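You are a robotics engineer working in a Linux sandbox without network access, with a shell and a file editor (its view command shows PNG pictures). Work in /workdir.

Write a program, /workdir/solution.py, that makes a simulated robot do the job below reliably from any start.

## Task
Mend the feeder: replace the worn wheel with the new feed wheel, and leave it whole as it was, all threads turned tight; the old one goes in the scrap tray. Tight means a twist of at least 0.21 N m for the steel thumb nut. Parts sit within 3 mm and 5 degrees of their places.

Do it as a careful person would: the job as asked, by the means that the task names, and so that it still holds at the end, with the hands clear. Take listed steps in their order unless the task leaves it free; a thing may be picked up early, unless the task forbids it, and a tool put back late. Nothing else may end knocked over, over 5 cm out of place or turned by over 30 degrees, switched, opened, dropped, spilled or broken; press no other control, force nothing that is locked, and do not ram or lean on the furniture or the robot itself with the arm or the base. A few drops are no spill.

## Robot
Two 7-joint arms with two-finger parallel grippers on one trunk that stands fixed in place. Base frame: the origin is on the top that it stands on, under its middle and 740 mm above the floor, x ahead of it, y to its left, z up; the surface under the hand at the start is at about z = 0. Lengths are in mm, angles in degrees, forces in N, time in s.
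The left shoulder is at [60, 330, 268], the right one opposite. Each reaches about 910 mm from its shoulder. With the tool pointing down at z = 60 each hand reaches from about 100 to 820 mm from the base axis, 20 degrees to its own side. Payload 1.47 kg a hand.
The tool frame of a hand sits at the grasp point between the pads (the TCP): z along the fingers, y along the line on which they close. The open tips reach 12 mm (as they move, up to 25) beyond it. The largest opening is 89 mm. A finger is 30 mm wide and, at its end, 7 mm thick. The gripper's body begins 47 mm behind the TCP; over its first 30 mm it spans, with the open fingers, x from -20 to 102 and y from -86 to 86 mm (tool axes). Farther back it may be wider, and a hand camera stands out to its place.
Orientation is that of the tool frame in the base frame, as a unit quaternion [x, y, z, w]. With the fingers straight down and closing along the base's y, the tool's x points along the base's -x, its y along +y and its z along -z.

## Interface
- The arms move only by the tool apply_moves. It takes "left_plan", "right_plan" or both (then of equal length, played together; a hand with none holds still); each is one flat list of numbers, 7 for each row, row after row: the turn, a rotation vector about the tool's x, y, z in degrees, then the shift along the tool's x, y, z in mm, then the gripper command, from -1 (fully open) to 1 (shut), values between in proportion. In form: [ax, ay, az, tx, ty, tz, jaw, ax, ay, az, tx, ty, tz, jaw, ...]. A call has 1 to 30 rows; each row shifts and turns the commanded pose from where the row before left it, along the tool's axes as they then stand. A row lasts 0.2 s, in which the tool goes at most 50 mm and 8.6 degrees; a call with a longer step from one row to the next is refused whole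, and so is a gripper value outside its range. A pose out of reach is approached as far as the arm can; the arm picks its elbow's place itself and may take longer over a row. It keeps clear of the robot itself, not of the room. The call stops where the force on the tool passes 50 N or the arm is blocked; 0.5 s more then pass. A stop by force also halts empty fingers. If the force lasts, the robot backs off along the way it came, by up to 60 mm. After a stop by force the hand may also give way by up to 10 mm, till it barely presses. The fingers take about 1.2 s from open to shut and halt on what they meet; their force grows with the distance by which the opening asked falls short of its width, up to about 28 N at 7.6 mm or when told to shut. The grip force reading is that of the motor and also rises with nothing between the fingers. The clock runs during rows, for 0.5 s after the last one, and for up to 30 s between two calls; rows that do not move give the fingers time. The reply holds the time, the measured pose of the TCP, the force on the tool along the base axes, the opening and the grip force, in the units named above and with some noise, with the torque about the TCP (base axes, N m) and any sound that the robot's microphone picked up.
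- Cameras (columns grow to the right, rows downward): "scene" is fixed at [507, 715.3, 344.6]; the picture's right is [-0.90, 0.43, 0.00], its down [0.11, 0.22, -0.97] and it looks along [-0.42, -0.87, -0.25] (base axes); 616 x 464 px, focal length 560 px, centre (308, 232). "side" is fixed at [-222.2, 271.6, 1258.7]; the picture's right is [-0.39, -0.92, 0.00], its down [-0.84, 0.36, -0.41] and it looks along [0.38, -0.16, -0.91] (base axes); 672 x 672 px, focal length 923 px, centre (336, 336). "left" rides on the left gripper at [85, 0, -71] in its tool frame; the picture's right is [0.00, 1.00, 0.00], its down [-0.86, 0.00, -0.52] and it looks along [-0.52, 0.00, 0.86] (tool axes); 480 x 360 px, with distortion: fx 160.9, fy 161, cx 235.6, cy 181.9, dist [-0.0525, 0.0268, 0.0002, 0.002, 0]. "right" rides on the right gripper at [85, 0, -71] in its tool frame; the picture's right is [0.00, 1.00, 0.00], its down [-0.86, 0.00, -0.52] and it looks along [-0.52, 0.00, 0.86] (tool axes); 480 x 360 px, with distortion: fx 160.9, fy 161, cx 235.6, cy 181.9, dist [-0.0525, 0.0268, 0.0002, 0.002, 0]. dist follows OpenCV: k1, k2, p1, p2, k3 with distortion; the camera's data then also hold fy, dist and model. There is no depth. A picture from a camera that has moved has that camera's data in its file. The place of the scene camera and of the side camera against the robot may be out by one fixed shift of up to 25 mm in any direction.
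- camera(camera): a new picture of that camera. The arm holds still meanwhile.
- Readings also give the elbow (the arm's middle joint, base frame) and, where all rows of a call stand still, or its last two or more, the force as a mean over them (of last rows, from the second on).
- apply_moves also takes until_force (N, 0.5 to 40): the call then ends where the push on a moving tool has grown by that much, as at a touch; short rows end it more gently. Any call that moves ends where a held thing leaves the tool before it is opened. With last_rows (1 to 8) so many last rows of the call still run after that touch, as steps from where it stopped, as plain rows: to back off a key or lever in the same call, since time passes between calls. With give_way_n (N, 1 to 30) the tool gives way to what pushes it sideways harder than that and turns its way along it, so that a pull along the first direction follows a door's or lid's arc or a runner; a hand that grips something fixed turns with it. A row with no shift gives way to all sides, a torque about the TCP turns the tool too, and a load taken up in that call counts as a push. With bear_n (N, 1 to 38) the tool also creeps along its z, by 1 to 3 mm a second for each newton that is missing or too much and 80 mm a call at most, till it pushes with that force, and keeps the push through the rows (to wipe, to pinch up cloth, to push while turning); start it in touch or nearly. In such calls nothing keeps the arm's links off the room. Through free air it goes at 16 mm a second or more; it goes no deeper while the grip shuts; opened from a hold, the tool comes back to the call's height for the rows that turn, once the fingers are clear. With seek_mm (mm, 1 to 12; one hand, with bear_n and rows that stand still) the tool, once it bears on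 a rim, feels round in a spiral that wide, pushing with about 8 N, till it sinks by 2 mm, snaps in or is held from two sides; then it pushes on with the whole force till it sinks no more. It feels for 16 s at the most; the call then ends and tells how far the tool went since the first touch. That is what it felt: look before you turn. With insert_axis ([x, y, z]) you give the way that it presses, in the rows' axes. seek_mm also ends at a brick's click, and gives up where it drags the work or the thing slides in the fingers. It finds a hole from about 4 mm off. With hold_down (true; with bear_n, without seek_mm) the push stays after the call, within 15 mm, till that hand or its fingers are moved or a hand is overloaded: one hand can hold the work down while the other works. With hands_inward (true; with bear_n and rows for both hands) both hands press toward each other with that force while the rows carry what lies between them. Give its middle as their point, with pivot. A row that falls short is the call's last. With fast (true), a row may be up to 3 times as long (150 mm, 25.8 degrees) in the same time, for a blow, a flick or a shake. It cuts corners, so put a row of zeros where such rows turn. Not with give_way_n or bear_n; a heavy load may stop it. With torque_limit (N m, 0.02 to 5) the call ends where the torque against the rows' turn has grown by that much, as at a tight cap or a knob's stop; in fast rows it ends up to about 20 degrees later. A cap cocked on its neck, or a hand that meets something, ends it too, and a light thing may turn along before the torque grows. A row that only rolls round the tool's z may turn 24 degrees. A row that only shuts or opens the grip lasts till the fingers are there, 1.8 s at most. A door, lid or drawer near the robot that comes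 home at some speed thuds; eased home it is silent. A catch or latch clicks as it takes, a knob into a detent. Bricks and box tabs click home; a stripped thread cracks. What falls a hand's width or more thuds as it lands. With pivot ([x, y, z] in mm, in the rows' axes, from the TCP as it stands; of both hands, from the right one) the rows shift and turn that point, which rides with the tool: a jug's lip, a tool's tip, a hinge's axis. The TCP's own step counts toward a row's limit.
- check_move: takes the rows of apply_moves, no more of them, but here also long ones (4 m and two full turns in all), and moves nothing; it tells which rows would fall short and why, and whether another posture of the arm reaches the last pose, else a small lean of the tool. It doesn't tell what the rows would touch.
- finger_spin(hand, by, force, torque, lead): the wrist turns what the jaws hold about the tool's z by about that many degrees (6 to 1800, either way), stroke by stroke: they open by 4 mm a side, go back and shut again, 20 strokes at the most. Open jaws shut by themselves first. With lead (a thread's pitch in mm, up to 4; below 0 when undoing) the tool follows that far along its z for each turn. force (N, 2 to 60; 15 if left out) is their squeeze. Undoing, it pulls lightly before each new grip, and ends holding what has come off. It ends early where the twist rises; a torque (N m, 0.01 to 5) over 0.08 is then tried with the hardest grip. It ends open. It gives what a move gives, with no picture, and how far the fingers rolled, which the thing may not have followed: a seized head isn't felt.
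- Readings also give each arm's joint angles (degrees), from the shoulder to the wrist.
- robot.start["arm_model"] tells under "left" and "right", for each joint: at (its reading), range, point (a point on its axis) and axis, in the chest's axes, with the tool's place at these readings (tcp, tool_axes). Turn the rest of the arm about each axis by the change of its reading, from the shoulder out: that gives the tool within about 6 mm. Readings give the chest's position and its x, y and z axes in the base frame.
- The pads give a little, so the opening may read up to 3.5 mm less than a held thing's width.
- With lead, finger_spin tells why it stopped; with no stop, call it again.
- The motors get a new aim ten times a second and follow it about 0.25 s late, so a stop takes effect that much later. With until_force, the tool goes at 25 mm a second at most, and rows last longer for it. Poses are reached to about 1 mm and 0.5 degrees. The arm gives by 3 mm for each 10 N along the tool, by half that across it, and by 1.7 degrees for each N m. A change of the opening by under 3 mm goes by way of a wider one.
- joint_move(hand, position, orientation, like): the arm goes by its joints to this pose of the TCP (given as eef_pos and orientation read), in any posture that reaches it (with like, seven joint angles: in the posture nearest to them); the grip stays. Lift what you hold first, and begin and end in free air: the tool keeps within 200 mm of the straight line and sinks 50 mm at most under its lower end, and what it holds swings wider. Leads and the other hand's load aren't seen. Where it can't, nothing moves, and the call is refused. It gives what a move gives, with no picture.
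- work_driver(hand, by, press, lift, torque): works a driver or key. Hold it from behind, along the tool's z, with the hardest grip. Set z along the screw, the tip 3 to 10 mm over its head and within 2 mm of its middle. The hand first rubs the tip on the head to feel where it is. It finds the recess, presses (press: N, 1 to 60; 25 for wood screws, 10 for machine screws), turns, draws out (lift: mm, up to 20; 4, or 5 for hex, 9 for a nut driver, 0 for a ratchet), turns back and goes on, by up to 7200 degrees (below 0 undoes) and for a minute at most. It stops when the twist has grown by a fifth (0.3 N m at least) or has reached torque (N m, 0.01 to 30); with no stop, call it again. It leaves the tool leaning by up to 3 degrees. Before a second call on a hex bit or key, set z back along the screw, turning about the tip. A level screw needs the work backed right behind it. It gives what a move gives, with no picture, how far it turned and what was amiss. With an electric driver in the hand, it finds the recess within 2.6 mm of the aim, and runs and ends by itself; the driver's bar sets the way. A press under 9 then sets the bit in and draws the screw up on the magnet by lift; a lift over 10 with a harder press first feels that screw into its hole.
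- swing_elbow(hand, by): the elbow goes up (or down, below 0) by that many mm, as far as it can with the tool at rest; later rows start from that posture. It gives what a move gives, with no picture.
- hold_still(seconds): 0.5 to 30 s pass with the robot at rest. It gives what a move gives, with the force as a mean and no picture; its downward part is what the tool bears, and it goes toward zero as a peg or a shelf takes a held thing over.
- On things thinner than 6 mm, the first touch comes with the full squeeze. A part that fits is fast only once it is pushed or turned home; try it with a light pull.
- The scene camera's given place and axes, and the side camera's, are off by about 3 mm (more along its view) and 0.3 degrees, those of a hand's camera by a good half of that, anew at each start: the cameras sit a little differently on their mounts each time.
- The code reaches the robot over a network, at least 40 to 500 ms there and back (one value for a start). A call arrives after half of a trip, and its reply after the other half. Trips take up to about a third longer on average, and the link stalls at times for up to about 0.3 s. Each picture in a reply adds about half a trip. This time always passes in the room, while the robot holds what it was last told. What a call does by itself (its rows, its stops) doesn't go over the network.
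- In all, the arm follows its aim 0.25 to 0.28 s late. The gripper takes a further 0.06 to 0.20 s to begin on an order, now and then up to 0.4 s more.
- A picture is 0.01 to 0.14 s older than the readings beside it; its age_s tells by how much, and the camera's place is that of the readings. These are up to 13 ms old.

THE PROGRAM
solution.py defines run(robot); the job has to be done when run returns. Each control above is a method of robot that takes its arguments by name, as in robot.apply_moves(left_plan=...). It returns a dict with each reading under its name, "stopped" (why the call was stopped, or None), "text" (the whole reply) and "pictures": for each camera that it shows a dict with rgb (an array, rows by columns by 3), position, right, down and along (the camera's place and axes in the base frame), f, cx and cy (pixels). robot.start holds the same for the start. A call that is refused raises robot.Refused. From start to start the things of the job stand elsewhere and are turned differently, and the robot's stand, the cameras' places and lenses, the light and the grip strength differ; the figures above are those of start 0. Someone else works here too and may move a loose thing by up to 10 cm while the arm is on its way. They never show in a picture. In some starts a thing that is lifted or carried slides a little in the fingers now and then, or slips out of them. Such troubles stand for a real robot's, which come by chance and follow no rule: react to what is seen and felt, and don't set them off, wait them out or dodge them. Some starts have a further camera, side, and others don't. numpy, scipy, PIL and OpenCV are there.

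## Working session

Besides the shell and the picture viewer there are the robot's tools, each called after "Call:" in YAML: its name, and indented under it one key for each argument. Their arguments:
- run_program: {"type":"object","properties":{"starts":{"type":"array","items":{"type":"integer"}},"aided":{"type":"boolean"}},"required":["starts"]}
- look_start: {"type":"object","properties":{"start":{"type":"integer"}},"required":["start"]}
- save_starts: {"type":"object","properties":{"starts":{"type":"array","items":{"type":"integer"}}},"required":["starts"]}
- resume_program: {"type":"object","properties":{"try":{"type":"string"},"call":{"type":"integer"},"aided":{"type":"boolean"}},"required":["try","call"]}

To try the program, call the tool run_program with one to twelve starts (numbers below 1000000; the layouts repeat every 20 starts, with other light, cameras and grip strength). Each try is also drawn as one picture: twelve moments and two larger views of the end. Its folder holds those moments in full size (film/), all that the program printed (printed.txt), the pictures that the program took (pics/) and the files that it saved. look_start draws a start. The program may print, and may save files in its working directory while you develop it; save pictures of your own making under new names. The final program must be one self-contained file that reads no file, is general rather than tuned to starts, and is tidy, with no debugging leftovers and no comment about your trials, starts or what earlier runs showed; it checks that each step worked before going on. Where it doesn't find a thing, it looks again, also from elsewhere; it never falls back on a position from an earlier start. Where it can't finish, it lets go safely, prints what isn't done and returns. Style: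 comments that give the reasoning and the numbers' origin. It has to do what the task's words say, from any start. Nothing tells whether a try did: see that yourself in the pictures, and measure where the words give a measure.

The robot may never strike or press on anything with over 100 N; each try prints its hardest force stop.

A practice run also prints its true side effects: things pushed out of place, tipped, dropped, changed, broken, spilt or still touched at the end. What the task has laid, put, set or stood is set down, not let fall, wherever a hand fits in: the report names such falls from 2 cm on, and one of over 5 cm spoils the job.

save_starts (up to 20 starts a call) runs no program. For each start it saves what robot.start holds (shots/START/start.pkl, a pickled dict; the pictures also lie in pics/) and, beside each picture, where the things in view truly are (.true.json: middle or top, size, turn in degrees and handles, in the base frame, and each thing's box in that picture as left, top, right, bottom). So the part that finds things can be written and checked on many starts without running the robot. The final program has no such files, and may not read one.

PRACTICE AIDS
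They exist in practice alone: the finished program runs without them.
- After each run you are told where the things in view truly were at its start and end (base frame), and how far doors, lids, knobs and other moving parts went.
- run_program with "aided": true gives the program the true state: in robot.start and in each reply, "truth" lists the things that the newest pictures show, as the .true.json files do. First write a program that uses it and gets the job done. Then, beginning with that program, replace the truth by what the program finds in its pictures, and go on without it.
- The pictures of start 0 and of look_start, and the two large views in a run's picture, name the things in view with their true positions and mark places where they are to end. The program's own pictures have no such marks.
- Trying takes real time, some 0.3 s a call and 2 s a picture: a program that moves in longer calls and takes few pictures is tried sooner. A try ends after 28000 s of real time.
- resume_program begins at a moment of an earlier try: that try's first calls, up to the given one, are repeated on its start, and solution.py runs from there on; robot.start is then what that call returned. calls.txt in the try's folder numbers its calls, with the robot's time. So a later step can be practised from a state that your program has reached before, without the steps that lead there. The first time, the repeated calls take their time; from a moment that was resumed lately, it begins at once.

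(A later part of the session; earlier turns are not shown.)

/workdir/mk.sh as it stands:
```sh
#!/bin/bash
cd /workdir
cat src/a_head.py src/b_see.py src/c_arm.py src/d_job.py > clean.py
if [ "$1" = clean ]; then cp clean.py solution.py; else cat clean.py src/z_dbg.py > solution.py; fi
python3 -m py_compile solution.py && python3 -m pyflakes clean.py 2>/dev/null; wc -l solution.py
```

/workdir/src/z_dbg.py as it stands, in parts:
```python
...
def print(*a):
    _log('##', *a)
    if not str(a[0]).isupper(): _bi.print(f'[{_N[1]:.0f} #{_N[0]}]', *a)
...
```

```bash
cd /workdir; cat src/d_job.py
```

```text
# --------------------------------------------------------------------------------------- the job

CELL = 5.   # of the map of the table


def over(place, heading, lean, z):
    """The point at height z from which the fingers point at a place."""
    fingers = tool_axes(heading, lean)[:, 2]
    return place + fingers * (z - place[2]) / fingers[2]


class Job:
    def __init__(self, robot):
        self.robot = robot
        self.arm = Arm(robot, 'left')
        self.mount = np.zeros(6)
        self.cells = grid(np.arange(-200, 700, CELL), np.arange(-500, 760, CELL))
        self.bare = np.zeros(self.cells.shape[:2], bool)   # where the mat has been seen
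        self.feeder = self.feeder_yaw = self.tray = self.tray_yaw = None
        self.offset = self.held_yaw = None   # of the held part's underside from the TCP, at heading 0
        self.nuts = [Part('thumb nut', 'black', 14, 16, (23, 30), 38, 29, (*stud, 89)) for stud in STUDS]
        self.cover = Part('cover', 'yellow', 103, 4, (8.5, 16), 30, 33, (0, 0, 84))
        self.collar = Part('collar', 'brass', 11, 17, (18, 24), 36, 29, (*SHAFT, 66))
        self.worn = Part('worn wheel', 'brown', 26, 18, (47, 54), 64, 25, (*SHAFT, 48))
        self.wheel = Part('feed wheel', 'orange', 26, 18, (47, 54), 66, 25, (*SHAFT, 48), 'loose')
        self.parts = [*self.nuts, self.cover, self.collar, self.worn, self.wheel]

    def on_feeder(self, point):
        return self.feeder + turned(point[:2], self.feeder_yaw)

    # ---- looking

    def look(self):
        view = View(self.robot.camera(camera='left')['pictures']['left'], self.mount)
        sharp = np.linalg.norm(self.cells - view.place[:2], axis=-1) < 2 * view.place[2]
        self.bare |= sharp & coloured(view.colours(self.cells, 0), 'mat')
        return view

    def look_at(self, xy, z=TRAVEL_Z, twist=0.):
        xy = self.arm.clear_of_robot(np.asarray(xy, float))
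        self.arm.travel([*xy, z], self.arm.outward(xy) + twist)
        return self.look()

    def overviews(self):
        """Pictures from high up, from one place after another, that together show the whole table."""
        self.arm.set_opening(89)
        for x, y, twist in ((290, 100, 45), (230, 200, -52), (300, -120, 20), (260, 420, -20),
                            (380, 100, -90), (200, 30, 100)):
            yield self.look_at((x, y), OVERVIEW_Z, twist)

    def see(self, part, view, reach):
        """Note where a loose part lies, if this picture shows it within reach of where it was."""
        near = view.place[:2] if part.xy is None else part.xy
        if part is self.cover:
            pose = spot_cover(view, part, 0, near)
        else:
            # The two nuts look alike, so one that lies where the other was left is the other.
            twins = [p.xy for p in self.nuts if p is not part and part in self.nuts and p.state == 'loose']
            poses = [p for p in spot_round(view, part, 0, near, reach)
                     if all(np.linalg.norm(p[:2] - xy) > 10 for xy in twins)]
            pose = poses[0] if poses else None
        if pose is not None:
            part.xy, part.floor = pose[:2], 0.
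            part.yaw += wrap(pose[3] - part.yaw, {'yellow': 360, 'orange': 60}.get(part.colour, 1e-9))
        return pose is not None

    def see_tray(self, view):
        """Note where the tray stands; returns whether this picture shows all of it."""
        seen = spot_tray(view, view.place[:2])
        if seen and (seen[2] or self.tray is None):
            self.tray, self.tray_yaw = seen[:2]
        return bool(seen and seen[2])

    def search(self, name, last, seen_in):
        """Look for a thing from over its last place, then from higher up, then all over the table."""
        self.arm.set_opening(89 if self.arm.load is None else 0)
        if last is not None:
            for z, twist in ((TRAVEL_Z, 0), (OVERVIEW_Z, 60), (OVERVIEW_Z, -60)):
                if seen_in(self.look_at(last, z, twist)):
                    return
        if not any(seen_in(view) for view in self.overviews()):
            raise Mishap(f'the {name} is nowhere to be seen')

    def find(self, part):
        self.search(part.name, part.xy, lambda view: self.see(part, view, 400))

    def survey(self):
        """Find the feeder, the new wheel and the tray, and how the camera sits on the hand."""
        views, pose = [], None
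        for view in self.overviews():
            views.append(view)
            self.see(self.wheel, view, 450)
            self.see_tray(view)
            if pose is None:
                pose = spot_cover(view, self.cover, self.cover.seat[2], view.place[:2])
            if len(views) > 1 and not any(x is None for x in (pose, self.wheel.xy, self.tray)):
                break
        else:
            raise Mishap('the feeder, the new wheel or the tray is nowhere to be seen')
        # The camera's place is given only to 2 mm, and the fits have half a millimetre of play.
        # Its error turns with the hand while the cover stays, so views from all round part the two.
        self.arm.set_opening(50)
        for twist in (-110, 0, 110):
            heading = self.arm.outward(pose) + twist
            self.arm.travel([*(pose[:2] - turned((50, 0), heading)), TRAVEL_Z], heading)
            views.append(self.look())
        pose, found, mount = fit_part(views[:2] + views[-3:], self.cover, pose, (5, 5, 0, 2, 0, 0), True)
        if found < .4:
            raise Mishap('the views of the cover do not agree')
        self.feeder, self.feeder_yaw, self.mount = pose[:2], pose[3], mount

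    # ---- finding room for the hand

    def heights(self, but=None):
        """How high things stand in each cell of the map, leaving out one part."""
        # Where the mat was never seen stands something unknown, such as the leaflet. It is taken
        # to rise twice as steeply as that does, which is 1.4 mm for each mm.
        top = np.minimum(300, 3 * CELL * distance_transform_edt(~self.bare))
        x, y = np.moveaxis(turned(self.cells - self.tray, -self.tray_yaw), -1, 0)
        outside = np.maximum(np.abs(x) - TRAY_SIZE[0] / 2, np.abs(y) - TRAY_SIZE[1] / 2)
        top[outside < 8] = 0
        top[(outside > -7) & (outside < 1)] = TRAY_RIM
        for part in self.parts:
            if part.state in ('loose', 'scrapped') and part.xy is not None:
                distance = np.linalg.norm(self.cells - part.xy, axis=-1)
                if part is but:
                    top[(distance < part.radius + 8) & ((outside > 1) | (outside < -7))] = 0
                else:
                    top[distance < part.radius + 1] = part.floor + max(part.height, 18)
        x, y = np.moveaxis(turned(self.cells - self.feeder, -self.feeder_yaw), -1, 0)
        for x0, x1, half, z in FEEDER_BLOCKS:
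            top[(x > x0) & (x < x1) & (np.abs(y) < half)] = z
        return top

    def choose(self, options, part):
        """Of some poses (cost, place, heading, lean), the best with room for the hand that the arm reaches."""
        top = self.heights(part)
        things = at_height(self.cells, top)[top > 0]
        ranked = []
        for cost, place, heading, lean in options:
            twist = abs(self.arm.twist(place, heading))
            if twist > WRIST_SWING + 10:
                continue
            near = things[np.linalg.norm(things[:, :2] - place[:2], axis=1) < 170]
            hand = hand_points(part.opening) @ tool_axes(heading, lean).T
            hand = np.vstack([hand + over(place, heading, lean, place[2] + up) for up in (0, 50)[:1 + bool(lean)]])
            gaps = hand[:, None] - near
            gaps[..., 2] = np.maximum(gaps[..., 2], 0)
            room = np.linalg.norm(gaps, axis=-1).min(initial=100)
            if room > 4:
                ranked.append((cost + twist / 60 + max(0, 24 - room) / 4, place, heading, lean))
        for _, place, heading, lean in sorted(ranked, key=lambda option: option[0])[:60]:
            if self.arm.reaches([over(place, heading, lean, TRAVEL_Z), place], heading, lean):
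                return place, heading, lean
        raise Mishap(f'the hand has no way to get there with the {part.name}')

    def parking_places(self, part):
        """Places on the bare mat with room for a part and the fingers round it, nearest first."""
        room = CELL * distance_transform_edt(self.heights(part) == 0)
        reach = np.linalg.norm(self.cells - self.arm.shoulder, axis=-1)
        # Within 210 mm of its column the arm can't point straight down at the table, and beyond
        # the feeder's motor stands the leaflet.
        good = (room > part.radius + (10 if part is self.cover else 32)) & (reach > 210) & (reach < 560) \
            & (np.linalg.norm(self.cells, axis=-1) > 200) & (self.cells[..., 0] < self.feeder[0] + 130) \
            & (self.cells[..., 0] > 60)
        for xy, keep_off in ((self.tray, 110), (self.wheel.xy, 75 * (self.wheel.state == 'loose'))):
            good &= np.linalg.norm(self.cells - xy, axis=-1) > keep_off + part.radius
        places = self.cells[::3, ::3][good[::3, ::3]]
        return places[np.argsort(np.linalg.norm(places - self.feeder, axis=1))][:20]

    # ---- picking up and setting down

    def grip(self, part, underside):
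        """Shut the fingers on a part whose underside has its middle at this point."""
        self.arm.jaws(0)
        if not self.arm.holds(part):
            self.arm.jaws(part.opening)
            raise Mishap(f'the fingers did not close on the {part.name}')
        away = underside - self.arm.place
        # Along the line on which they close, the fingers draw the part to their middle.
        self.offset = np.array([turned(away[:2], -self.arm.heading)[0], 0, away[2]])
        if part is self.cover:
            self.offset[1] = TAB[0] * np.sin(np.radians(self.arm.heading - part.yaw))
        self.held_yaw = part.yaw - self.arm.heading

    def carry(self, part):
        part.state, self.arm.load = 'held', part

    def hand_for(self, underside, heading):
        """Where the TCP is when the held part's underside is at this point."""
        return np.asarray(underside, float) - np.r_[turned(self.offset[:2], heading), self.offset[2]]

    def grip_place(self, part, heading, lean):
        xy = part.xy + (turned(TAB, part.yaw) if part is self.cover else 0)
        # When the hand leans, a corner of the 30 mm wide fingers is their lowest point.
        tip, tilt = fingertip(part.width[1]), np.radians(lean)
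        z = part.floor + part.grip_z - tip + tip * np.cos(tilt) + 15 * abs(np.sin(tilt))
        return np.r_[xy - 8 * tool_axes(heading, lean)[:2, 2], z]

    def suits(self, part, yaw, lean):
        """Whether a part can go on the feeder when it is held like this. Round the shaft the
        fingers have room only along the wire, so the hex has to lie square in the hand."""
        if part is self.cover:
            return abs(lean) < 3 and abs(wrap(yaw - 90)) < 10
        return abs(lean) < 3 and (part is not self.wheel or abs(wrap(yaw, 60)) < 7)

    def grips(self, part):
        for turn in (-90, 90) if part is self.cover else range(0, 360, 15):
            # Close by the arm's column a part can be reached only with the hand leaning.
            for lean in (0, -30, -45, 30):
                heading = part.yaw + turn
                cost = abs(lean) / 5 + 8 * (not self.suits(part, -turn, lean))
                yield cost, self.grip_place(part, heading, lean), heading, lean

    def pick_up(self, part):
        """Take a loose part from the table. Someone may move it, so it is looked at twice on the way."""
        arm = self.arm
        for _ in range(6):
            place, heading, lean = self.choose(self.grips(part), part)
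            xy, yaw = part.xy, part.yaw
            arm.set_opening(part.opening)
            arm.travel(over(place, heading, lean, TRAVEL_Z), heading, lean)
            if not self.see(part, self.look(), 160):
                self.find(part)
            elif np.linalg.norm(part.xy - xy) < 8 and abs(part.yaw - yaw) < 6:
                arm.move(over(place, heading, lean, place[2] + 50))
                if self.see(part, self.look(), 60) and np.linalg.norm(part.xy - xy) < 10:
                    break
        else:
            raise Mishap(f'the {part.name} is not where it was seen')
        heading += part.yaw - yaw
        place = self.grip_place(part, heading, lean)
        arm.move(place + (0, 0, 20), heading, lean)
        if arm.feel(place[2], 7, 3):
            raise Mishap(f'the fingers met something beside the {part.name}')
        arm.settle(place, heading, lean)
        self.grip(part, np.r_[part.xy, part.floor])
        self.carry(part)
        arm.move(arm.place + (0, 0, 12))

    def set_down(self, part, place, heading, lean):
        """Lower the held part till it bears, and let go."""
        arm = self.arm
        # Something may have been put there meanwhile, so the last 32 mm, more than the tray's
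        # height, are felt for.
        arm.move([over(place + (0, 0, 32), heading, lean, place[2] + 60), place + (0, 0, 32)], heading, lean)
        if not arm.feel(place[2] - 8, 3.5, 2.5) or arm.place[2] > place[2] + 10:
            self.bare &= np.linalg.norm(self.cells - place[:2], axis=-1) > part.radius
            raise Mishap(f'the {part.name} did not come to bear where it should')
        underside = arm.place + np.r_[turned(self.offset[:2], arm.heading), self.offset[2]]
        part.xy, part.floor, part.yaw = underside[:2], place[2] + self.offset[2], arm.heading + self.held_yaw
        arm.jaws(part.opening)
        part.state = 'loose'
        arm.rise()

    def park(self, part):
        """Set the held part down on a free piece of the table."""
        lean = self.arm.lean * (abs(self.arm.lean) > 3)
        options = []
        for rank, xy in enumerate(self.parking_places(part)):
            for twist in range(-90, 91, 45):
                heading = self.arm.outward(xy) + twist
                # The cover is best left so that the hand can take it the way it goes on.
                awkward = part is self.cover and abs(twist + self.held_yaw - 90) > 100 and \
                    abs(wrap(twist + self.held_yaw - 90)) > 100
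                options.append((rank / 6 + 10 * awkward, self.hand_for([*xy, 0], heading), heading, lean))
        place, heading, lean = self.choose(options, part)
        self.arm.travel(over(place, heading, lean, TRAVEL_Z), heading, lean)
        self.set_down(part, place, heading, lean)

    def fetch(self, part):
        """Get a loose part into the hand, held as it has to go on the feeder."""
        for _ in range(3):
            if part.state == 'held':
                self.park(part)
            self.pick_up(part)
            if self.suits(part, self.held_yaw, self.arm.lean):
                return
        raise Mishap(f'the {part.name} cannot be gripped as it has to go on')

    # ---- taking the feeder apart

    def working_heading(self, part):
        """Fingers across the cover's handle, or along the wire at the shaft."""
        if part is self.cover:
            return self.feeder_yaw - 90
        shaft = self.on_feeder(SHAFT)
        return min((self.feeder_yaw, self.feeder_yaw + 180), key=lambda h: abs(self.arm.twist(shaft, h)))

    def reach_round(self, part, place, heading):
        """Bring the open fingers down round a part that sits on the feeder."""
        arm = self.arm
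        arm.set_opening(part.opening)
        arm.travel(place + (0, 0, 24), heading)
        arm.settle(place + (0, 0, 24), heading)
        if arm.feel(place[2], 7, 3):
            raise Mishap(f'the fingers met something beside the {part.name}')
        arm.settle(place, heading)

    def lift_off(self, part):
        part.xy, part.yaw, part.floor = self.on_feeder(part.seat), self.feeder_yaw, part.seat[2]
        heading = self.working_heading(part)
        self.reach_round(part, self.grip_place(part, heading, 0), heading)
        self.grip(part, np.r_[part.xy, part.floor])
        self.carry(part)
        # It is free once its underside is over the studs, which end at 97 mm.
        if self.arm.feel(100 + part.grip_z, 12, 4):
            self.arm.feel(part.floor + part.grip_z, 4)
            self.arm.jaws(part.opening)
            part.state = 'seated'
            raise Mishap(f'the {part.name} sticks')

    def stroke(self, nut, turns, direction):
        """Turn a nut that stands so many turns over its seat by one swing of the wrist, clockwise
        for direction 1. The fingers stay shut. Returns the turns made before it went stiff."""
        arm = self.arm
        stud = self.on_feeder(nut.seat)
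        start = arm.outward(stud) + direction * WRIST_SWING
        place = np.r_[stud, nut.seat[2] + nut.grip_z + THREAD_PITCH * turns]
        if np.linalg.norm(arm.place - place) > 8:
            self.reach_round(nut, place, start)
        else:
            arm.jaws(nut.opening - 2)
            arm.play(arm.roll(arm.twist(stud, arm.heading) - direction * WRIST_SWING))
            arm.settle(place, start)
        self.grip(nut, place - (0, 0, nut.grip_z))
        swing = 2 * WRIST_SWING * direction
        # A free nut takes next to no twist, and the reading's noise is 0.03 N m.
        stiff = arm.play(arm.roll(swing, sink=THREAD_PITCH * swing / 360), torque_limit=.15)
        return abs(arm.twist(stud, arm.heading) - direction * WRIST_SWING) / 360, bool(stiff)

    def unscrew(self, nut):
        arm = self.arm
        for _ in range(24):
            turns, stiff = self.stroke(nut, nut.turns, -1)
            if stiff:
                # The pads slide over its knurls till they meet one squarely, which breaks it loose.
                arm.play(arm.roll(arm.twist(arm.place, arm.heading) - WRIST_SWING - 1, 12))
            else:
                nut.turns = min(nut.turns + turns, THREAD_TURNS + .5)
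            # Near the thread's end a light pull after each stroke tells when it is off.
            if nut.turns > THREAD_TURNS - 1.6 and not arm.feel(arm.place[2] + 6, 3.5, 1) and arm.holds(nut):
                nut.xy = arm.place[:2]
                self.carry(nut)
                return
        raise Mishap('the thumb nut does not come off')

    def take_off(self, part):
        if part.state == 'seated':
            self.unscrew(part) if part in self.nuts else self.lift_off(part)
        if part.state == 'held':
            self.park(part)
        if not self.see(part, self.look(), 60):
            self.find(part)

    def in_tray(self, part):
        """Whether the picture from here shows the part lying in the tray."""
        view = self.look()
        self.see_tray(view)
        for pose in spot_round(view, part, TRAY_FLOOR, self.tray, 90):
            if np.all(np.abs(turned(pose[:2] - self.tray, -self.tray_yaw)) < np.array(TRAY_SIZE) / 2 - 20):
                part.xy, part.floor = pose[:2], TRAY_FLOOR
                return True
        return False

    def scrap(self, part):
        arm = self.arm
        if part.state == 'seated':
            self.lift_off(part)
        elif part.state == 'loose':
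            self.find(part)
            self.pick_up(part)
        lean = arm.lean * (abs(arm.lean) > 3)
        for _ in range(5):
            tray = self.tray
            options = [(np.hypot(*shift) / 12, self.hand_for([*(tray + turned(shift, self.tray_yaw)), TRAY_FLOOR], h),
                        h, lean) for shift in ((0, 0), (0, 20), (0, -20), (12, 0), (-12, 0))
                       for h in self.tray_yaw + np.arange(0, 360, 30)]
            place, heading, lean = self.choose(options, part)
            arm.travel(over(place, heading, lean, TRAVEL_Z), heading, lean)
            if not self.see_tray(self.look()):
                self.search('scrap tray', tray, self.see_tray)
            elif np.linalg.norm(self.tray - tray) < 8:
                break
        else:
            raise Mishap('the tray is not where it was seen')
        self.set_down(part, place, heading, lean)
        if not self.in_tray(part):
            raise Mishap('the worn wheel is not seen in the tray')
        part.state = 'scrapped'

    # ---- putting it together

    def measure_in_hand(self, part):
        """See how the wheel or the cover lies in the fingers, since it may have slid on the way."""
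        arm, view = self.arm, self.look()
        heading = arm.heading
        top = arm.place + np.r_[turned(self.offset[:2], heading), self.offset[2] + part.height]
        guess = np.r_[top, heading + self.held_yaw, 0, 0]
        pose, found, _ = fit_part([view], part, guess, (3, 3, 3, 3 * (part is self.cover), 4, 4))
        if part is self.wheel:
            pose[3] = bore_yaw(view, pose)
        if found < .45 or np.hypot(*pose[4:]) > 3.5 or not self.suits(part, pose[3] - heading, 0):
            raise Mishap(f'the {part.name} has shifted in the fingers')
        away = pose[:3] - part.height * pose_axes(pose)[:, 2] - arm.place
        self.offset = np.r_[turned(away[:2], -heading), away[2]]
        self.held_yaw = pose[3] - heading

    def lower_onto_pin(self, part, heading, pin_top):
        """Bring the held part over its seat, with its underside just over the pin."""
        arm = self.arm
        place = self.hand_for([*self.on_feeder(part.seat), pin_top + 3], heading)
        arm.move(place + (0, 0, 10), heading)
        if not arm.feel(place[2], 4):
            arm.settle(place, heading)

    def put_on(self, part):
        arm = self.arm
        if part.state != 'seated':
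            self.fetch(part)
            seat = np.r_[self.on_feeder(part.seat), part.seat[2]]
            heading = self.working_heading(part)
            arm.travel([*self.hand_for(seat, heading)[:2], TRAVEL_Z], heading)
            if part is not self.collar:
                self.measure_in_hand(part)
                heading += wrap(self.feeder_yaw - heading - self.held_yaw, 60 if part is self.wheel else 360)
            self.lower_onto_pin(part, heading, 97 if part is self.cover else 87)
            home = self.hand_for(seat, heading)[2]
            # A miss leaves the wheel 15 mm high (on the hex), the collar 21 (on the shaft), and the
            # cover 13 (on a stud) or 3 (on a shaft). In the last case the studs already guide it.
            play = 1.8 if part is self.cover else 8
            for _ in range(4):
                arm.feel(home - 6, 4)
                high = arm.place[2] - home
                if high < play:
                    break
                arm.seek(4 if high > 6 else 1.5)
            if arm.place[2] - home > max(play, 6):
                raise Mishap(f'the {part.name} does not go on')
            arm.jaws(part.opening)
            part.state = 'seated'
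            arm.rise()
        self.check_seated(part)

    def seated_pose(self, part, view):
        """The pose in which a picture shows a part on the feeder, less the pose of its seat."""
        seat = np.r_[self.on_feeder(part.seat), part.seat[2] + part.height, self.feeder_yaw, 0, 0]
        # A round part on its pin can be off only in height.
        doubt = (2, 2, 3, 2, 2, 2) if part is self.cover else (.3, .3, 5, 0, 0, 0)
        pose, found, _ = fit_part([view], part, seat, doubt)
        return pose - seat, found

    def check_seated(self, part):
        error, found = self.seated_pose(part, self.look())
        print('CHECK', part.name, error.round(2), round(found, 2))

    def start_thread(self, nut):
        """Set a nut on its stud and turn it till the thread has caught."""
        arm = self.arm
        self.fetch(nut)
        stud = self.on_feeder(nut.seat)
        heading = arm.outward(stud) + WRIST_SWING
        arm.travel([*stud, TRAVEL_Z], heading)
        for _ in range(3):
            self.lower_onto_pin(nut, heading, 97)
            # The nut goes over the stud's tip by only a millimetre, so height alone doesn't tell
            # whether it is on; lower than that, it has passed beside the stud.
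            if not arm.feel(self.hand_for([*stud, 92], heading)[2], 3.5, 1):
                break
            arm.seek(4)
            # The wrist swings about the TCP, which the stud has now drawn aside by the nut's offset.
            arm.load = None
            arm.play(arm.roll(2 * WRIST_SWING), bear_n=3)
            if arm.feel(arm.place[2] + 5, 3.5, 1):
                nut.state, nut.turns = 'seated', THREAD_TURNS - 2 * WRIST_SWING / 360
                return
            self.carry(nut)
            arm.move(arm.place + (0, 0, 10))
            arm.play(arm.roll(-2 * WRIST_SWING))
        raise Mishap('the thumb nut does not catch on its thread')

    def tighten(self, nut):
        """Roll the shut fingers on in small steps, and return the highest twist that the nut bore.

        Friction alone gives about 0.1 N m; the twist peaks for some 20 degrees in every 45, where
        the pads climb a knurl. Readings are noisy, so four in a row are averaged.
        """
        arm = self.arm
        stud = self.on_feeder(nut.seat)
        arm.jaws(nut.opening - 2)
        arm.play(arm.roll(arm.twist(stud, arm.heading) - WRIST_SWING / 2 + 1e-3))
        place = np.r_[stud, nut.seat[2] + nut.grip_z - 1]
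        arm.settle(place, arm.heading)
        self.grip(nut, place - (0, 0, nut.grip_z))
        twists = []
        for step in range(45):
            arm.play(arm.roll(3.5))
            twists.append(arm.read('wrist_torque')[2])
            best = np.convolve(twists, np.ones(4) / 4).max()
            if step >= 26 and best > TIGHT + .04:
                break
        print('TWISTS', np.round(twists, 2), best)
        return best

    def screw_on(self, nut):
        if nut.state != 'seated':
            self.start_thread(nut)
        for _ in range(16):
            turns, stiff = self.stroke(nut, max(nut.turns, 0), 1)
            nut.turns -= turns
            if stiff:
                break
        print('TURNS', nut.turns)
        if not stiff or nut.turns > 1.5:
            raise Mishap('the thumb nut does not run down to the cover')
        twist = self.tighten(nut)
        self.arm.jaws(nut.opening)
        self.arm.rise()
        if twist < TIGHT + .02:
            raise Mishap(f'the thumb nut bore only {twist:.2f} N m')
        self.check_seated(nut)

    # ---- the whole

    def make_ready(self):
        # The tray may stand right beside the right arm's column. With that arm's elbow swung out
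        # and its shoulder turned to the back, the left hand can still come down there.
        Arm(self.robot, 'right').unfold((350, -480, 350), -70, (60, -63, -45, 120, -42, 108, 89))
        # With the elbow up and the wrist unwound, the left arm reaches the whole table.
        self.arm.unfold((290, 100, 350), 0, (45, -30, 0, 130, 0, 80, 45))

    def recover(self):
        """After a mishap, get the hand back into free air, knowing what it holds."""
        arm, part = self.arm, self.arm.load
        if part and not arm.holds(part):
            part.state, part.xy, part.floor, arm.load = 'loose', arm.place[:2], 0., None
        if arm.load is None and arm.jaw > .99:
            arm.jaws(max(30, arm.read('gripper_width') + 11))
        arm.rise()

    def steps(self):
        first, second = self.nuts
        return [('get the arms ready', self.make_ready),
                ('find the feeder, the new wheel and the tray', self.survey),
                ('take off the first thumb nut', lambda: self.take_off(first)),
                ('take off the second thumb nut', lambda: self.take_off(second)),
                ('take off the cover', lambda: self.take_off(self.cover)),
                ('take off the collar', lambda: self.take_off(self.collar)),
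                ('lay the worn wheel in the tray', lambda: self.scrap(self.worn)),
                ('put on the feed wheel', lambda: self.put_on(self.wheel)),
                ('put on the collar', lambda: self.put_on(self.collar)),
                ('put on the cover', lambda: self.put_on(self.cover)),
                ('screw on the first thumb nut', lambda: self.screw_on(first)),
                ('screw on the second thumb nut', lambda: self.screw_on(second))]

    def attempt(self, step, tries):
        for again in range(tries):
            try:
                if again:
                    self.recover()
                step()
                return True
            except (Mishap, self.robot.Refused) as trouble:
                print(f'Trouble: {trouble}.')
        return False

    def let_go(self):
        """Set down what is held, and take the hand clear."""
        if self.arm.load:
            self.park(self.arm.load)
        self.arm.rise()


def run(robot):
    job = Job(robot)
    steps = job.steps()
    for number, (_, step) in enumerate(steps):
        if not job.attempt(step, 5):
            job.attempt(lambda: (job.recover(), job.let_go()), 3)
            print('Not done: ' + '; '.join(name for name, _ in steps[number:]) + '.')
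            return
    print('The feeder is mended.')
```

```bash
cd /workdir; ./mk.sh; ls runs | tail -30; ls runs/018_*41* | head -30; cat runs/018_*41*/printed.txt | tail -40; cat lg.sh
```

```text
1180 solution.py
008_start12
009_start12
010_start12
011_start13
012_start22
012_start23
012_start26
012_start29
012_start33
012_start37
013_start12
014_start20
014_start23
014_start29
014_start33
015_start33
016_start33
017_start15
017_start3
017_start33
017_start4
018_start41
018_start42
018_start43
018_start44
018_start46
018_start48
018_start53
018_start54
019_start43
calls.txt
end.pkl
film
film.png
log.txt
p001.pkl
p002.pkl
p003.pkl
p004.pkl
p005.pkl
p006.pkl
p006.png
p007.pkl
p008.pkl
p009.pkl
p010.pkl
p011.pkl
p012.pkl
p013.pkl
p014.pkl
p015.pkl
p016.pkl
p017.pkl
p018.pkl
p019.pkl
p020.pkl
p021.pkl
p022.pkl
p023.pkl
p024.pkl
[140 #77] Trouble: the thumb nut slipped out of the fingers.
[539 #348] Trouble: the fingers did not close on the thumb nut.
[547 #354] Trouble: the fingers did not close on the thumb nut.
[555 #360] Trouble: the fingers did not close on the thumb nut.
[564 #367] Trouble: the fingers did not close on the thumb nut.
[574 #376] Trouble: the fingers did not close on the thumb nut.
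[575 #377] Not done: screw on the first thumb nut; screw on the second thumb nut.
#!/bin/bash
# lg.sh run from to
awk -v a=$2 -v b=$3 '{ if ($1+0>0) n=$1+0; if (n>=a && n<=b) print }' runs/$1/log.txt | sed -E 's/the force on the tool changed.*/touch/; s/; the commanded pose.*//; s/^([0-9]+ (\[[0-9.]+\] )?)([a-z_]+>)*([a-z_]+>[a-z_]+>[a-z_]+)/\1\4/; s/\{.stopped in.*//' | cut -c1-${4:-200}
```

View /workdir/start0/pics/000_side.png

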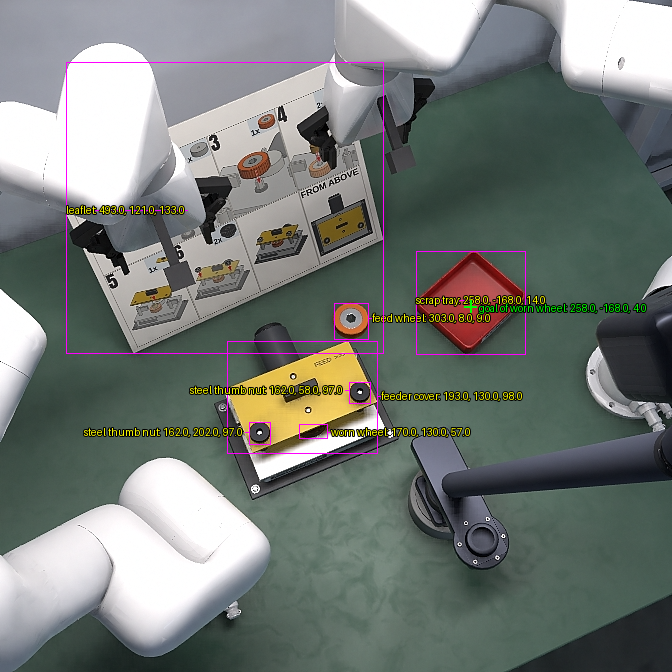

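```bash
cd /workdir; ls runs/018_start41 | grep -v '^p[0-9]'; ./lg.sh 018_start41 60 90 260; cat t5.py t6.py | head -120
```

```text
calls.txt
end.pkl
film
film.png
log.txt
pics
printed.txt
solution.py
60 [109.2] stroke>settle>move [261.8, 108.1, 122.7] h192.4 tl [0. 0.] F [0.2, 0.3, -0.2] Tz -0.02 w 36.0 g 0.0  
61 [110.4] stroke>grip>jaws [261.7, 107.9, 122.6] h192.3 tl [0. 0.] F [0.4, -1.2, 0.0] Tz 0.02 w 27.6 g 27.9  
62 [113.1] take_off>unscrew>stroke [262.0, 108.1, 123.2] h72.3 tl [-0.1 -0.1] F [-1.0, -6.0, 0.0] Tz -0.02 w 27.6 g 28.1  
63 [114.5] take_off>unscrew>feel [262.1, 108.1, 123.2] h72.4 tl [0. 0.] F [0.0, -0.6, 0.9] Tz 0.0 w 27.6 g 27.9 STOP row 4 (left hand): touch
64 [115.5] unscrew>stroke>jaws [261.9, 109.3, 123.0] h72.5 tl [-0.   0.3] F [-0.4, -0.4, 0.2] Tz 0.03 w 35.7 g 0.1  
65 [118.4] take_off>unscrew>stroke [262.5, 109.4, 123.1] h191.9 tl [-0.3  0.3] F [-0.2, 0.3, 0.4] Tz -0.02 w 35.7 g 0.1  
66 [119.2] stroke>settle>move [261.9, 108.8, 123.3] h192.7 tl [ 0.4 -0.2] F [-0.1, 0.7, -0.3] Tz -0.02 w 35.7 g 0.0  
67 [120.7] stroke>grip>jaws [261.9, 108.2, 123.5] h192.6 tl [ 0.4 -0.2] F [0.7, -2.4, -0.1] Tz -0.04 w 27.6 g 28.0  
68 [123.3] take_off>unscrew>stroke [262.2, 108.0, 124.1] h72.8 tl [ 0.2 -0. ] F [0.0, -4.3, -0.5] Tz -0.04 w 27.6 g 28.4  
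69 [124.4] take_off>unscrew>feel [262.2, 108.0, 124.1] h72.8 tl [0.1 0.1] F [0.6, -0.6, 0.5] Tz 0.03 w 27.6 g 27.7 STOP row 2 (left hand): touch
70 [125.6] unscrew>stroke>jaws [260.8, 109.0, 124.3] h72.8 tl [0.1 0.1] F [-0.4, -0.5, -0.2] Tz 0.0 w 35.8 g 0.0  
71 [128.4] take_off>unscrew>stroke [261.9, 107.7, 123.5] h191.9 tl [-0.1 -0.2] F [0.1, -0.6, 0.0] Tz -0.02 w 35.8 g 0.1  
72 [129.7] stroke>grip>jaws [261.8, 108.1, 123.4] h192.1 tl [-0.1 -0.1] F [-0.5, 1.8, 0.0] Tz -0.01 w 26.0 g 27.6  
73 [132.5] take_off>unscrew>stroke [261.7, 108.5, 125.7] h72.0 tl [ 0.2 -0. ] F [-0.3, 0.4, -1.7] Tz 0.01 w 26.0 g 28.6  
74 [134.4] take_off>unscrew>feel [261.5, 108.3, 131.7] h72.0 tl [ 0.2 -0. ] F [0.1, -0.8, -1.2] Tz -0.04 w 26.0 g 27.8  
76 [136.2] travel>rise>move [262.3, 109.8, 170.6] h72.0 tl [ 0.2 -0. ] F [-0.4, 0.1, -1.0] Tz -0.02 w 26.0 g 27.9  
77 [140.2] park>travel>move [293.6, 13.2, 170.2] h-47.6 tl [-0.2  0.1] F [-0.3, -0.1, 0.1] Tz 0.02 w 0.0 g 22.8 STOP row 16 (left hand): the held thing left the tool
## Trouble: the thumb nut slipped out of the fingers.
78 [141.6] recover>jaws [293.5, 13.2, 170.1] h-47.8 tl [-0.2  0.1] F [0.1, 0.2, -1.4] Tz 0.03 w 30.2 g 0.1  
79 take_off>look PIC 6 [(' cover', 293, 180, 98, -90, 0), (' wheel', 161, 31, 9, -168, 0), ('mb nut', 262, 252, 97, -90, 0), ('mb nut', 273, 33, 8, 26, 180), (' wheel', 270, 180, 57, -90, 0), ('p tray', 401, -95, 14, -76, 0)]
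80 [145.4] reach_round>travel>move [260.3, 252.4, 170.3] h219.0 tl [0.1 0. ] F [0.3, -0.3, 0.3] Tz -0.03 w 38.2 g 0.1  
81 [146.2] reach_round>travel>move [262.5, 252.2, 140.9] h219.0 tl [-0.4  0.2] F [0.2, -0.2, 0.0] Tz -0.04 w 38.2 g 0.1  
82 [147.1] reach_round>settle>move [262.1, 252.3, 143.3] h219.0 tl [ 0.4 -0.4] F [0.4, -0.8, -0.2] Tz 0.02 w 38.2 g 0.1  
83 [148.0] reach_round>settle>move [261.8, 252.5, 141.5] h219.0 tl [-0.2  0.2] F [0.6, 0.4, 0.4] Tz 0.0 w 38.2 g 0.1  
84 [150.3] stroke>reach_round>feel [261.9, 252.0, 119.0] h219.0 tl [-0.1  0.2] F [0.5, -0.8, 0.0] Tz 0.03 w 38.2 g 0.1  
85 [151.1] reach_round>settle>move [261.9, 252.1, 117.8] h219.0 tl [-0.1  0.2] F [0.2, 0.5, 0.2] Tz -0.01 w 38.2 g 0.0  
86 [152.6] stroke>grip>jaws [262.0, 251.9, 117.9] h219.0 tl [-0.1  0.2] F [-0.1, -1.0, 0.0] Tz 0.0 w 27.6 g 27.6  
87 [155.2] take_off>unscrew>stroke [261.9, 252.0, 119.1] h99.1 tl [ 0.3 -0.2] F [3.5, -1.7, 0.0] Tz -0.05 w 27.6 g 27.5  
88 [157.2] unscrew>stroke>jaws [261.9, 252.0, 119.1] h99.2 tl [ 0.2 -0.1] F [0.5, 0.8, -0.9] Tz -0.03 w 35.9 g 0.2  
89 [160.1] take_off>unscrew>stroke [261.5, 252.8, 119.0] h218.5 tl [-0.1 -0. ] F [0.4, -0.2, 0.2] Tz -0.02 w 35.4 g 0.1  
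90 [161.5] stroke>grip>jaws [262.1, 252.3, 119.2] h218.6 tl [ 0.  -0.1] F [2.3, -1.6, 0.3] Tz -0.03 w 26.1 g 28.2  
import pickle,glob,json,time,sys
exec(open('src/a_head.py').read()+open('src/b_see.py').read())
np.set_printoptions(precision=2,suppress=True,linewidth=200)
cover=Part('cover','yellow',103,4,(),0,0,())
wheel=Part('feed wheel','orange',26,18,(),0,0,())
worn=Part('worn wheel','brown',26,18,(),0,0,())
collar=Part('brass collar','brass',11,17,(),0,0,())
nut=Part('steel thumb nut','black',14,16,(),0,0,())
def load(f): return pickle.load(open(f,'rb'))
if __name__=='__main__':
  for d in sorted(glob.glob('runs/012_*')):
    T=load(d+'/T.pkl');c=np.array(T['feeder cover']['centre'][:2]);w=T['feed wheel'];tr=T['scrap tray']
    V={n:View(load(f'{d}/{n}.pkl')['pictures']['left'],np.zeros(6)) for n in ('ov0','ov1','cal0','cal1','cal2','wh0') if glob.glob(f'{d}/{n}.pkl')}
    t=time.time()
    ps=[spot_cover(V[n],cover,84,np.array([250,100.])) for n in('ov0','ov1')]
    print(d,[None if p is None else p[:4]-[*c,88,0] for p in ps],time.time()-t); t=time.time()
    p,fo,m=fit_part([V[n] for n in V if n!='wh0'],cover,ps[0] if ps[0] is not None else ps[1],(5,5,0,2,0,0),True)
    print('  cal',p[:4]-[*c,88,0],fo,m,time.time()-t)
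    for n,v in V.items():
        v.set_mount(m); t=time.time()
        r=spot_round(v,wheel,0,np.array([250,100.]),450); q=spot_tray(v,np.array([250,100.]))
        print('  ',n,[np.r_[p[:2]-w['centre'][:2],wrap(p[3]-w['yaw']-30,60)] for p in r],q and (q[0]-tr['centre'][:2],round(wrap(q[1]-tr['yaw']-90,180)),q[2]),round(time.time()-t,2))
from t5 import *
def draw(v,part,pose,name,ims,half=40):
    px,m=silhouette(v,outline_of(part),pose); c=v.project(pose[:3]).astype(int)
    x0,y0=np.maximum(c-half,0); k=320/(2*half)
    im=cv2.resize(np.clip(v.rgb[y0:y0+2*half,x0:x0+2*half,::-1]**.7*255,0,255).astype(np.uint8),(320,320),interpolation=cv2.INTER_CUBIC)
    for p in px: cv2.circle(im,tuple(((p-[x0,y0]+.5)*k).astype(int).tolist()),1,(255,0,255),-1)
    cv2.putText(im,name,(2,12),0,.4,(255,255,255)); ims.append(im)
def sheet(ims,cols=5,out='v/a.png'):
    while len(ims)%cols: ims.append(0*ims[0])
    cv2.imwrite(out,np.vstack([np.hstack(ims[i:i+cols]) for i in range(0,len(ims),cols)]))
if __name__=='__main__':
  ims=[]
  for n,part in (('w_h170',wheel),('w_h50',wheel),('c_h170',collar),('c_h50',collar),('n_h170',nut),('n_h50',nut)):
    r=load(f'runs/013_start12/{n}.pkl'); v=View(r['pictures']['left'],np.zeros(6)); p=r['pose'][0]
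    ps=spot_round(v,part,0,p[:2],150)
    print(n,[(q[:4],round(fit_part([v],part,q,(5,5,0,0,0,0))[1],2)) for q in ps],[(t['centre'],t['yaw']) for t in r['truth'] if t['name']==part.name and 'centre' in t])
    if ps: draw(v,part,ps[0],n,ims,32 if part is wheel else 20)
  for n,part,dz in (('013_start12/wa',wheel,7),('013_start12/wb0',wheel,7),('013_start12/wb3',wheel,7),('013_start12/wb5',wheel,7),('007_start12/b2',worn,7),('013_start12/va',cover,29),('013_start12/vb0',cover,29),('013_start12/vb2',cover,29),('013_start12/ve',cover,0)):
    r=load(f'runs/{n}.pkl'); v=View(r['pictures']['left'],np.zeros(6)); p,R,w=r['pose']
    psi=np.degrees(np.arctan2(R[0,1],-R[1,1]))
    g=np.r_[p-[0,0,dz],0,0,0]
    if part is cover: g[0]-=3.5
    if dz==0: g[2]=88
    q,fo,_=fit_part([v],part,g,(3,3,2,3*(part is cover),3,3))
    print(n,q-g,round(fo,2),wrap(bore_yaw(v,q)-psi,60).round(1),[(t['centre']-p,t['yaw']-round(psi,1),t['tilt']) for t in r['truth'] if t['name'].endswith(part.name) and 'centre' in t])
    draw(v,part,q,n,ims,48 if part is not cover else 160)
  sheet(ims)
```

```bash
cd /workdir; cp solution.py v/sol_dev_prev.py; cp -r src src_v1; cat > solution.py <<'E'
def run(robot):
    print(robot.start['text'])
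    r = robot.hold_still(seconds=1)
    print(r['text'])
E
```

```text
(no output)
```

Call:
resume_program:
  try: "018_start41"
  call: 77

```text
start 41: the program ran to its end; ended at 142 s after 1 calls; force stops 0; side effects: none; picture: runs/020_start41/film.png
truly, at the start (base frame, mm): feeder cover middle [293.0, 180.0, 98.0], turned -90.0 degrees; feed wheel middle [161.0, 31.0, 9.0], turned -168.0 degrees; pinch roller middle [323.0, 180.0, 57.0], turned -90.0 degrees; steel thumb nut middle [262.0, 252.0, 97.0], turned -90.0 degrees; steel thumb nut middle [262.0, 108.0, 97.0], turned -90.0 degrees; worn wheel middle [270.0, 180.0, 57.0], turned -90.0 degrees; scrap tray top [401.0, -95.0, 4.0], turned -76.0 degrees; scrap tray middle [401.0, -95.0, 14.0], turned -76.0 degrees; leaflet middle [539.0, 251.0, 133.0], turned -81.0 degrees
truly, at the end (base frame, mm): feeder cover middle [293.0, 180.0, 98.0], turned -90.0 degrees; feed wheel middle [161.0, 31.0, 9.0], turned -168.0 degrees; pinch roller middle [323.0, 180.0, 57.0], turned -90.0 degrees; steel thumb nut middle [262.0, 252.0, 97.0], turned -90.0 degrees; steel thumb nut middle [273.0, 33.0, 8.0], turned 26.0 degrees; worn wheel middle [270.0, 180.0, 57.0], turned -90.0 degrees; scrap tray top [401.0, -95.0, 4.0], turned -76.0 degrees; scrap tray middle [401.0, -95.0, 14.0], turned -76.0 degrees; leaflet middle [539.0, 251.0, 133.0], turned -81.0 degrees
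time_s: 140.2
left_eef_pos: [293.7, 13.3, 170.2]
left_orientation: [0.915, -0.404, -0.002, 0.0]
left_wrist_force: [-0.1, -0.2, -0.4]
left_wrist_torque: [0.04, 0.01, -0.03]
left_gripper_width: 0.1
left_grasp_force: 22.5
left_joint angles: [55.5, -10.1, -1.9, 137.9, -0.2, 52.4, 6.0]
left_elbow: [63.4, 330.4, 566.8]
right_eef_pos: [350.4, -480.1, 350.2]
right_orientation: [0.82, -0.572, -0.001, 0.001]
right_wrist_force: [-0.3, -0.2, 0.8]
right_wrist_torque: [0.03, 0.03, 0.01]
right_gripper_width: 88.6
right_grasp_force: 0.0
right_joint angles: [55.1, -58.1, -45.5, 120.4, -38.7, 104.4, 85.5]
right_elbow: [-42.4, -539.4, 454.3]
left joints allow a turn about the tool's z of: [180.0, -170.0]
chest position: [-0.0, 0.0, 268.1]
chest axes: [[1.0, 0.0, 0.0], [0.0, 1.0, 0.0], [0.0, 0.0, 1.0]]
heard: thud
stopped in row 16 (left hand): the held thing left the tool; the commanded pose is now the measured one
time_s: 141.8
left_eef_pos: [293.6, 13.3, 170.2]
left_orientation: [0.914, -0.405, -0.002, 0.0]
left_wrist_force: [0.0, 0.3, 0.0]
left_mean force: [0.01, -0.31, -0.05]
left_wrist_torque: [0.04, -0.03, -0.02]
left_gripper_width: 0.1
left_grasp_force: 22.7
left_joint angles: [55.5, -10.1, -1.9, 137.8, -0.2, 52.5, 6.0]
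left_elbow: [63.4, 330.4, 566.8]
right_eef_pos: [350.4, -480.1, 350.2]
right_orientation: [0.82, -0.572, -0.001, 0.001]
right_wrist_force: [-0.3, -0.3, 0.7]
right_mean force: [0.07, 0.0, 0.06]
right_wrist_torque: [0.02, 0.0, -0.01]
right_gripper_width: 88.6
right_grasp_force: 0.1
right_joint angles: [55.1, -58.2, -45.5, 120.4, -38.7, 104.4, 85.5]
right_elbow: [-42.4, -539.4, 454.3]
chest position: [-0.0, 0.0, 268.1]
chest axes: [[1.0, 0.0, 0.0], [0.0, 1.0, 0.0], [0.0, 0.0, 1.0]]
```

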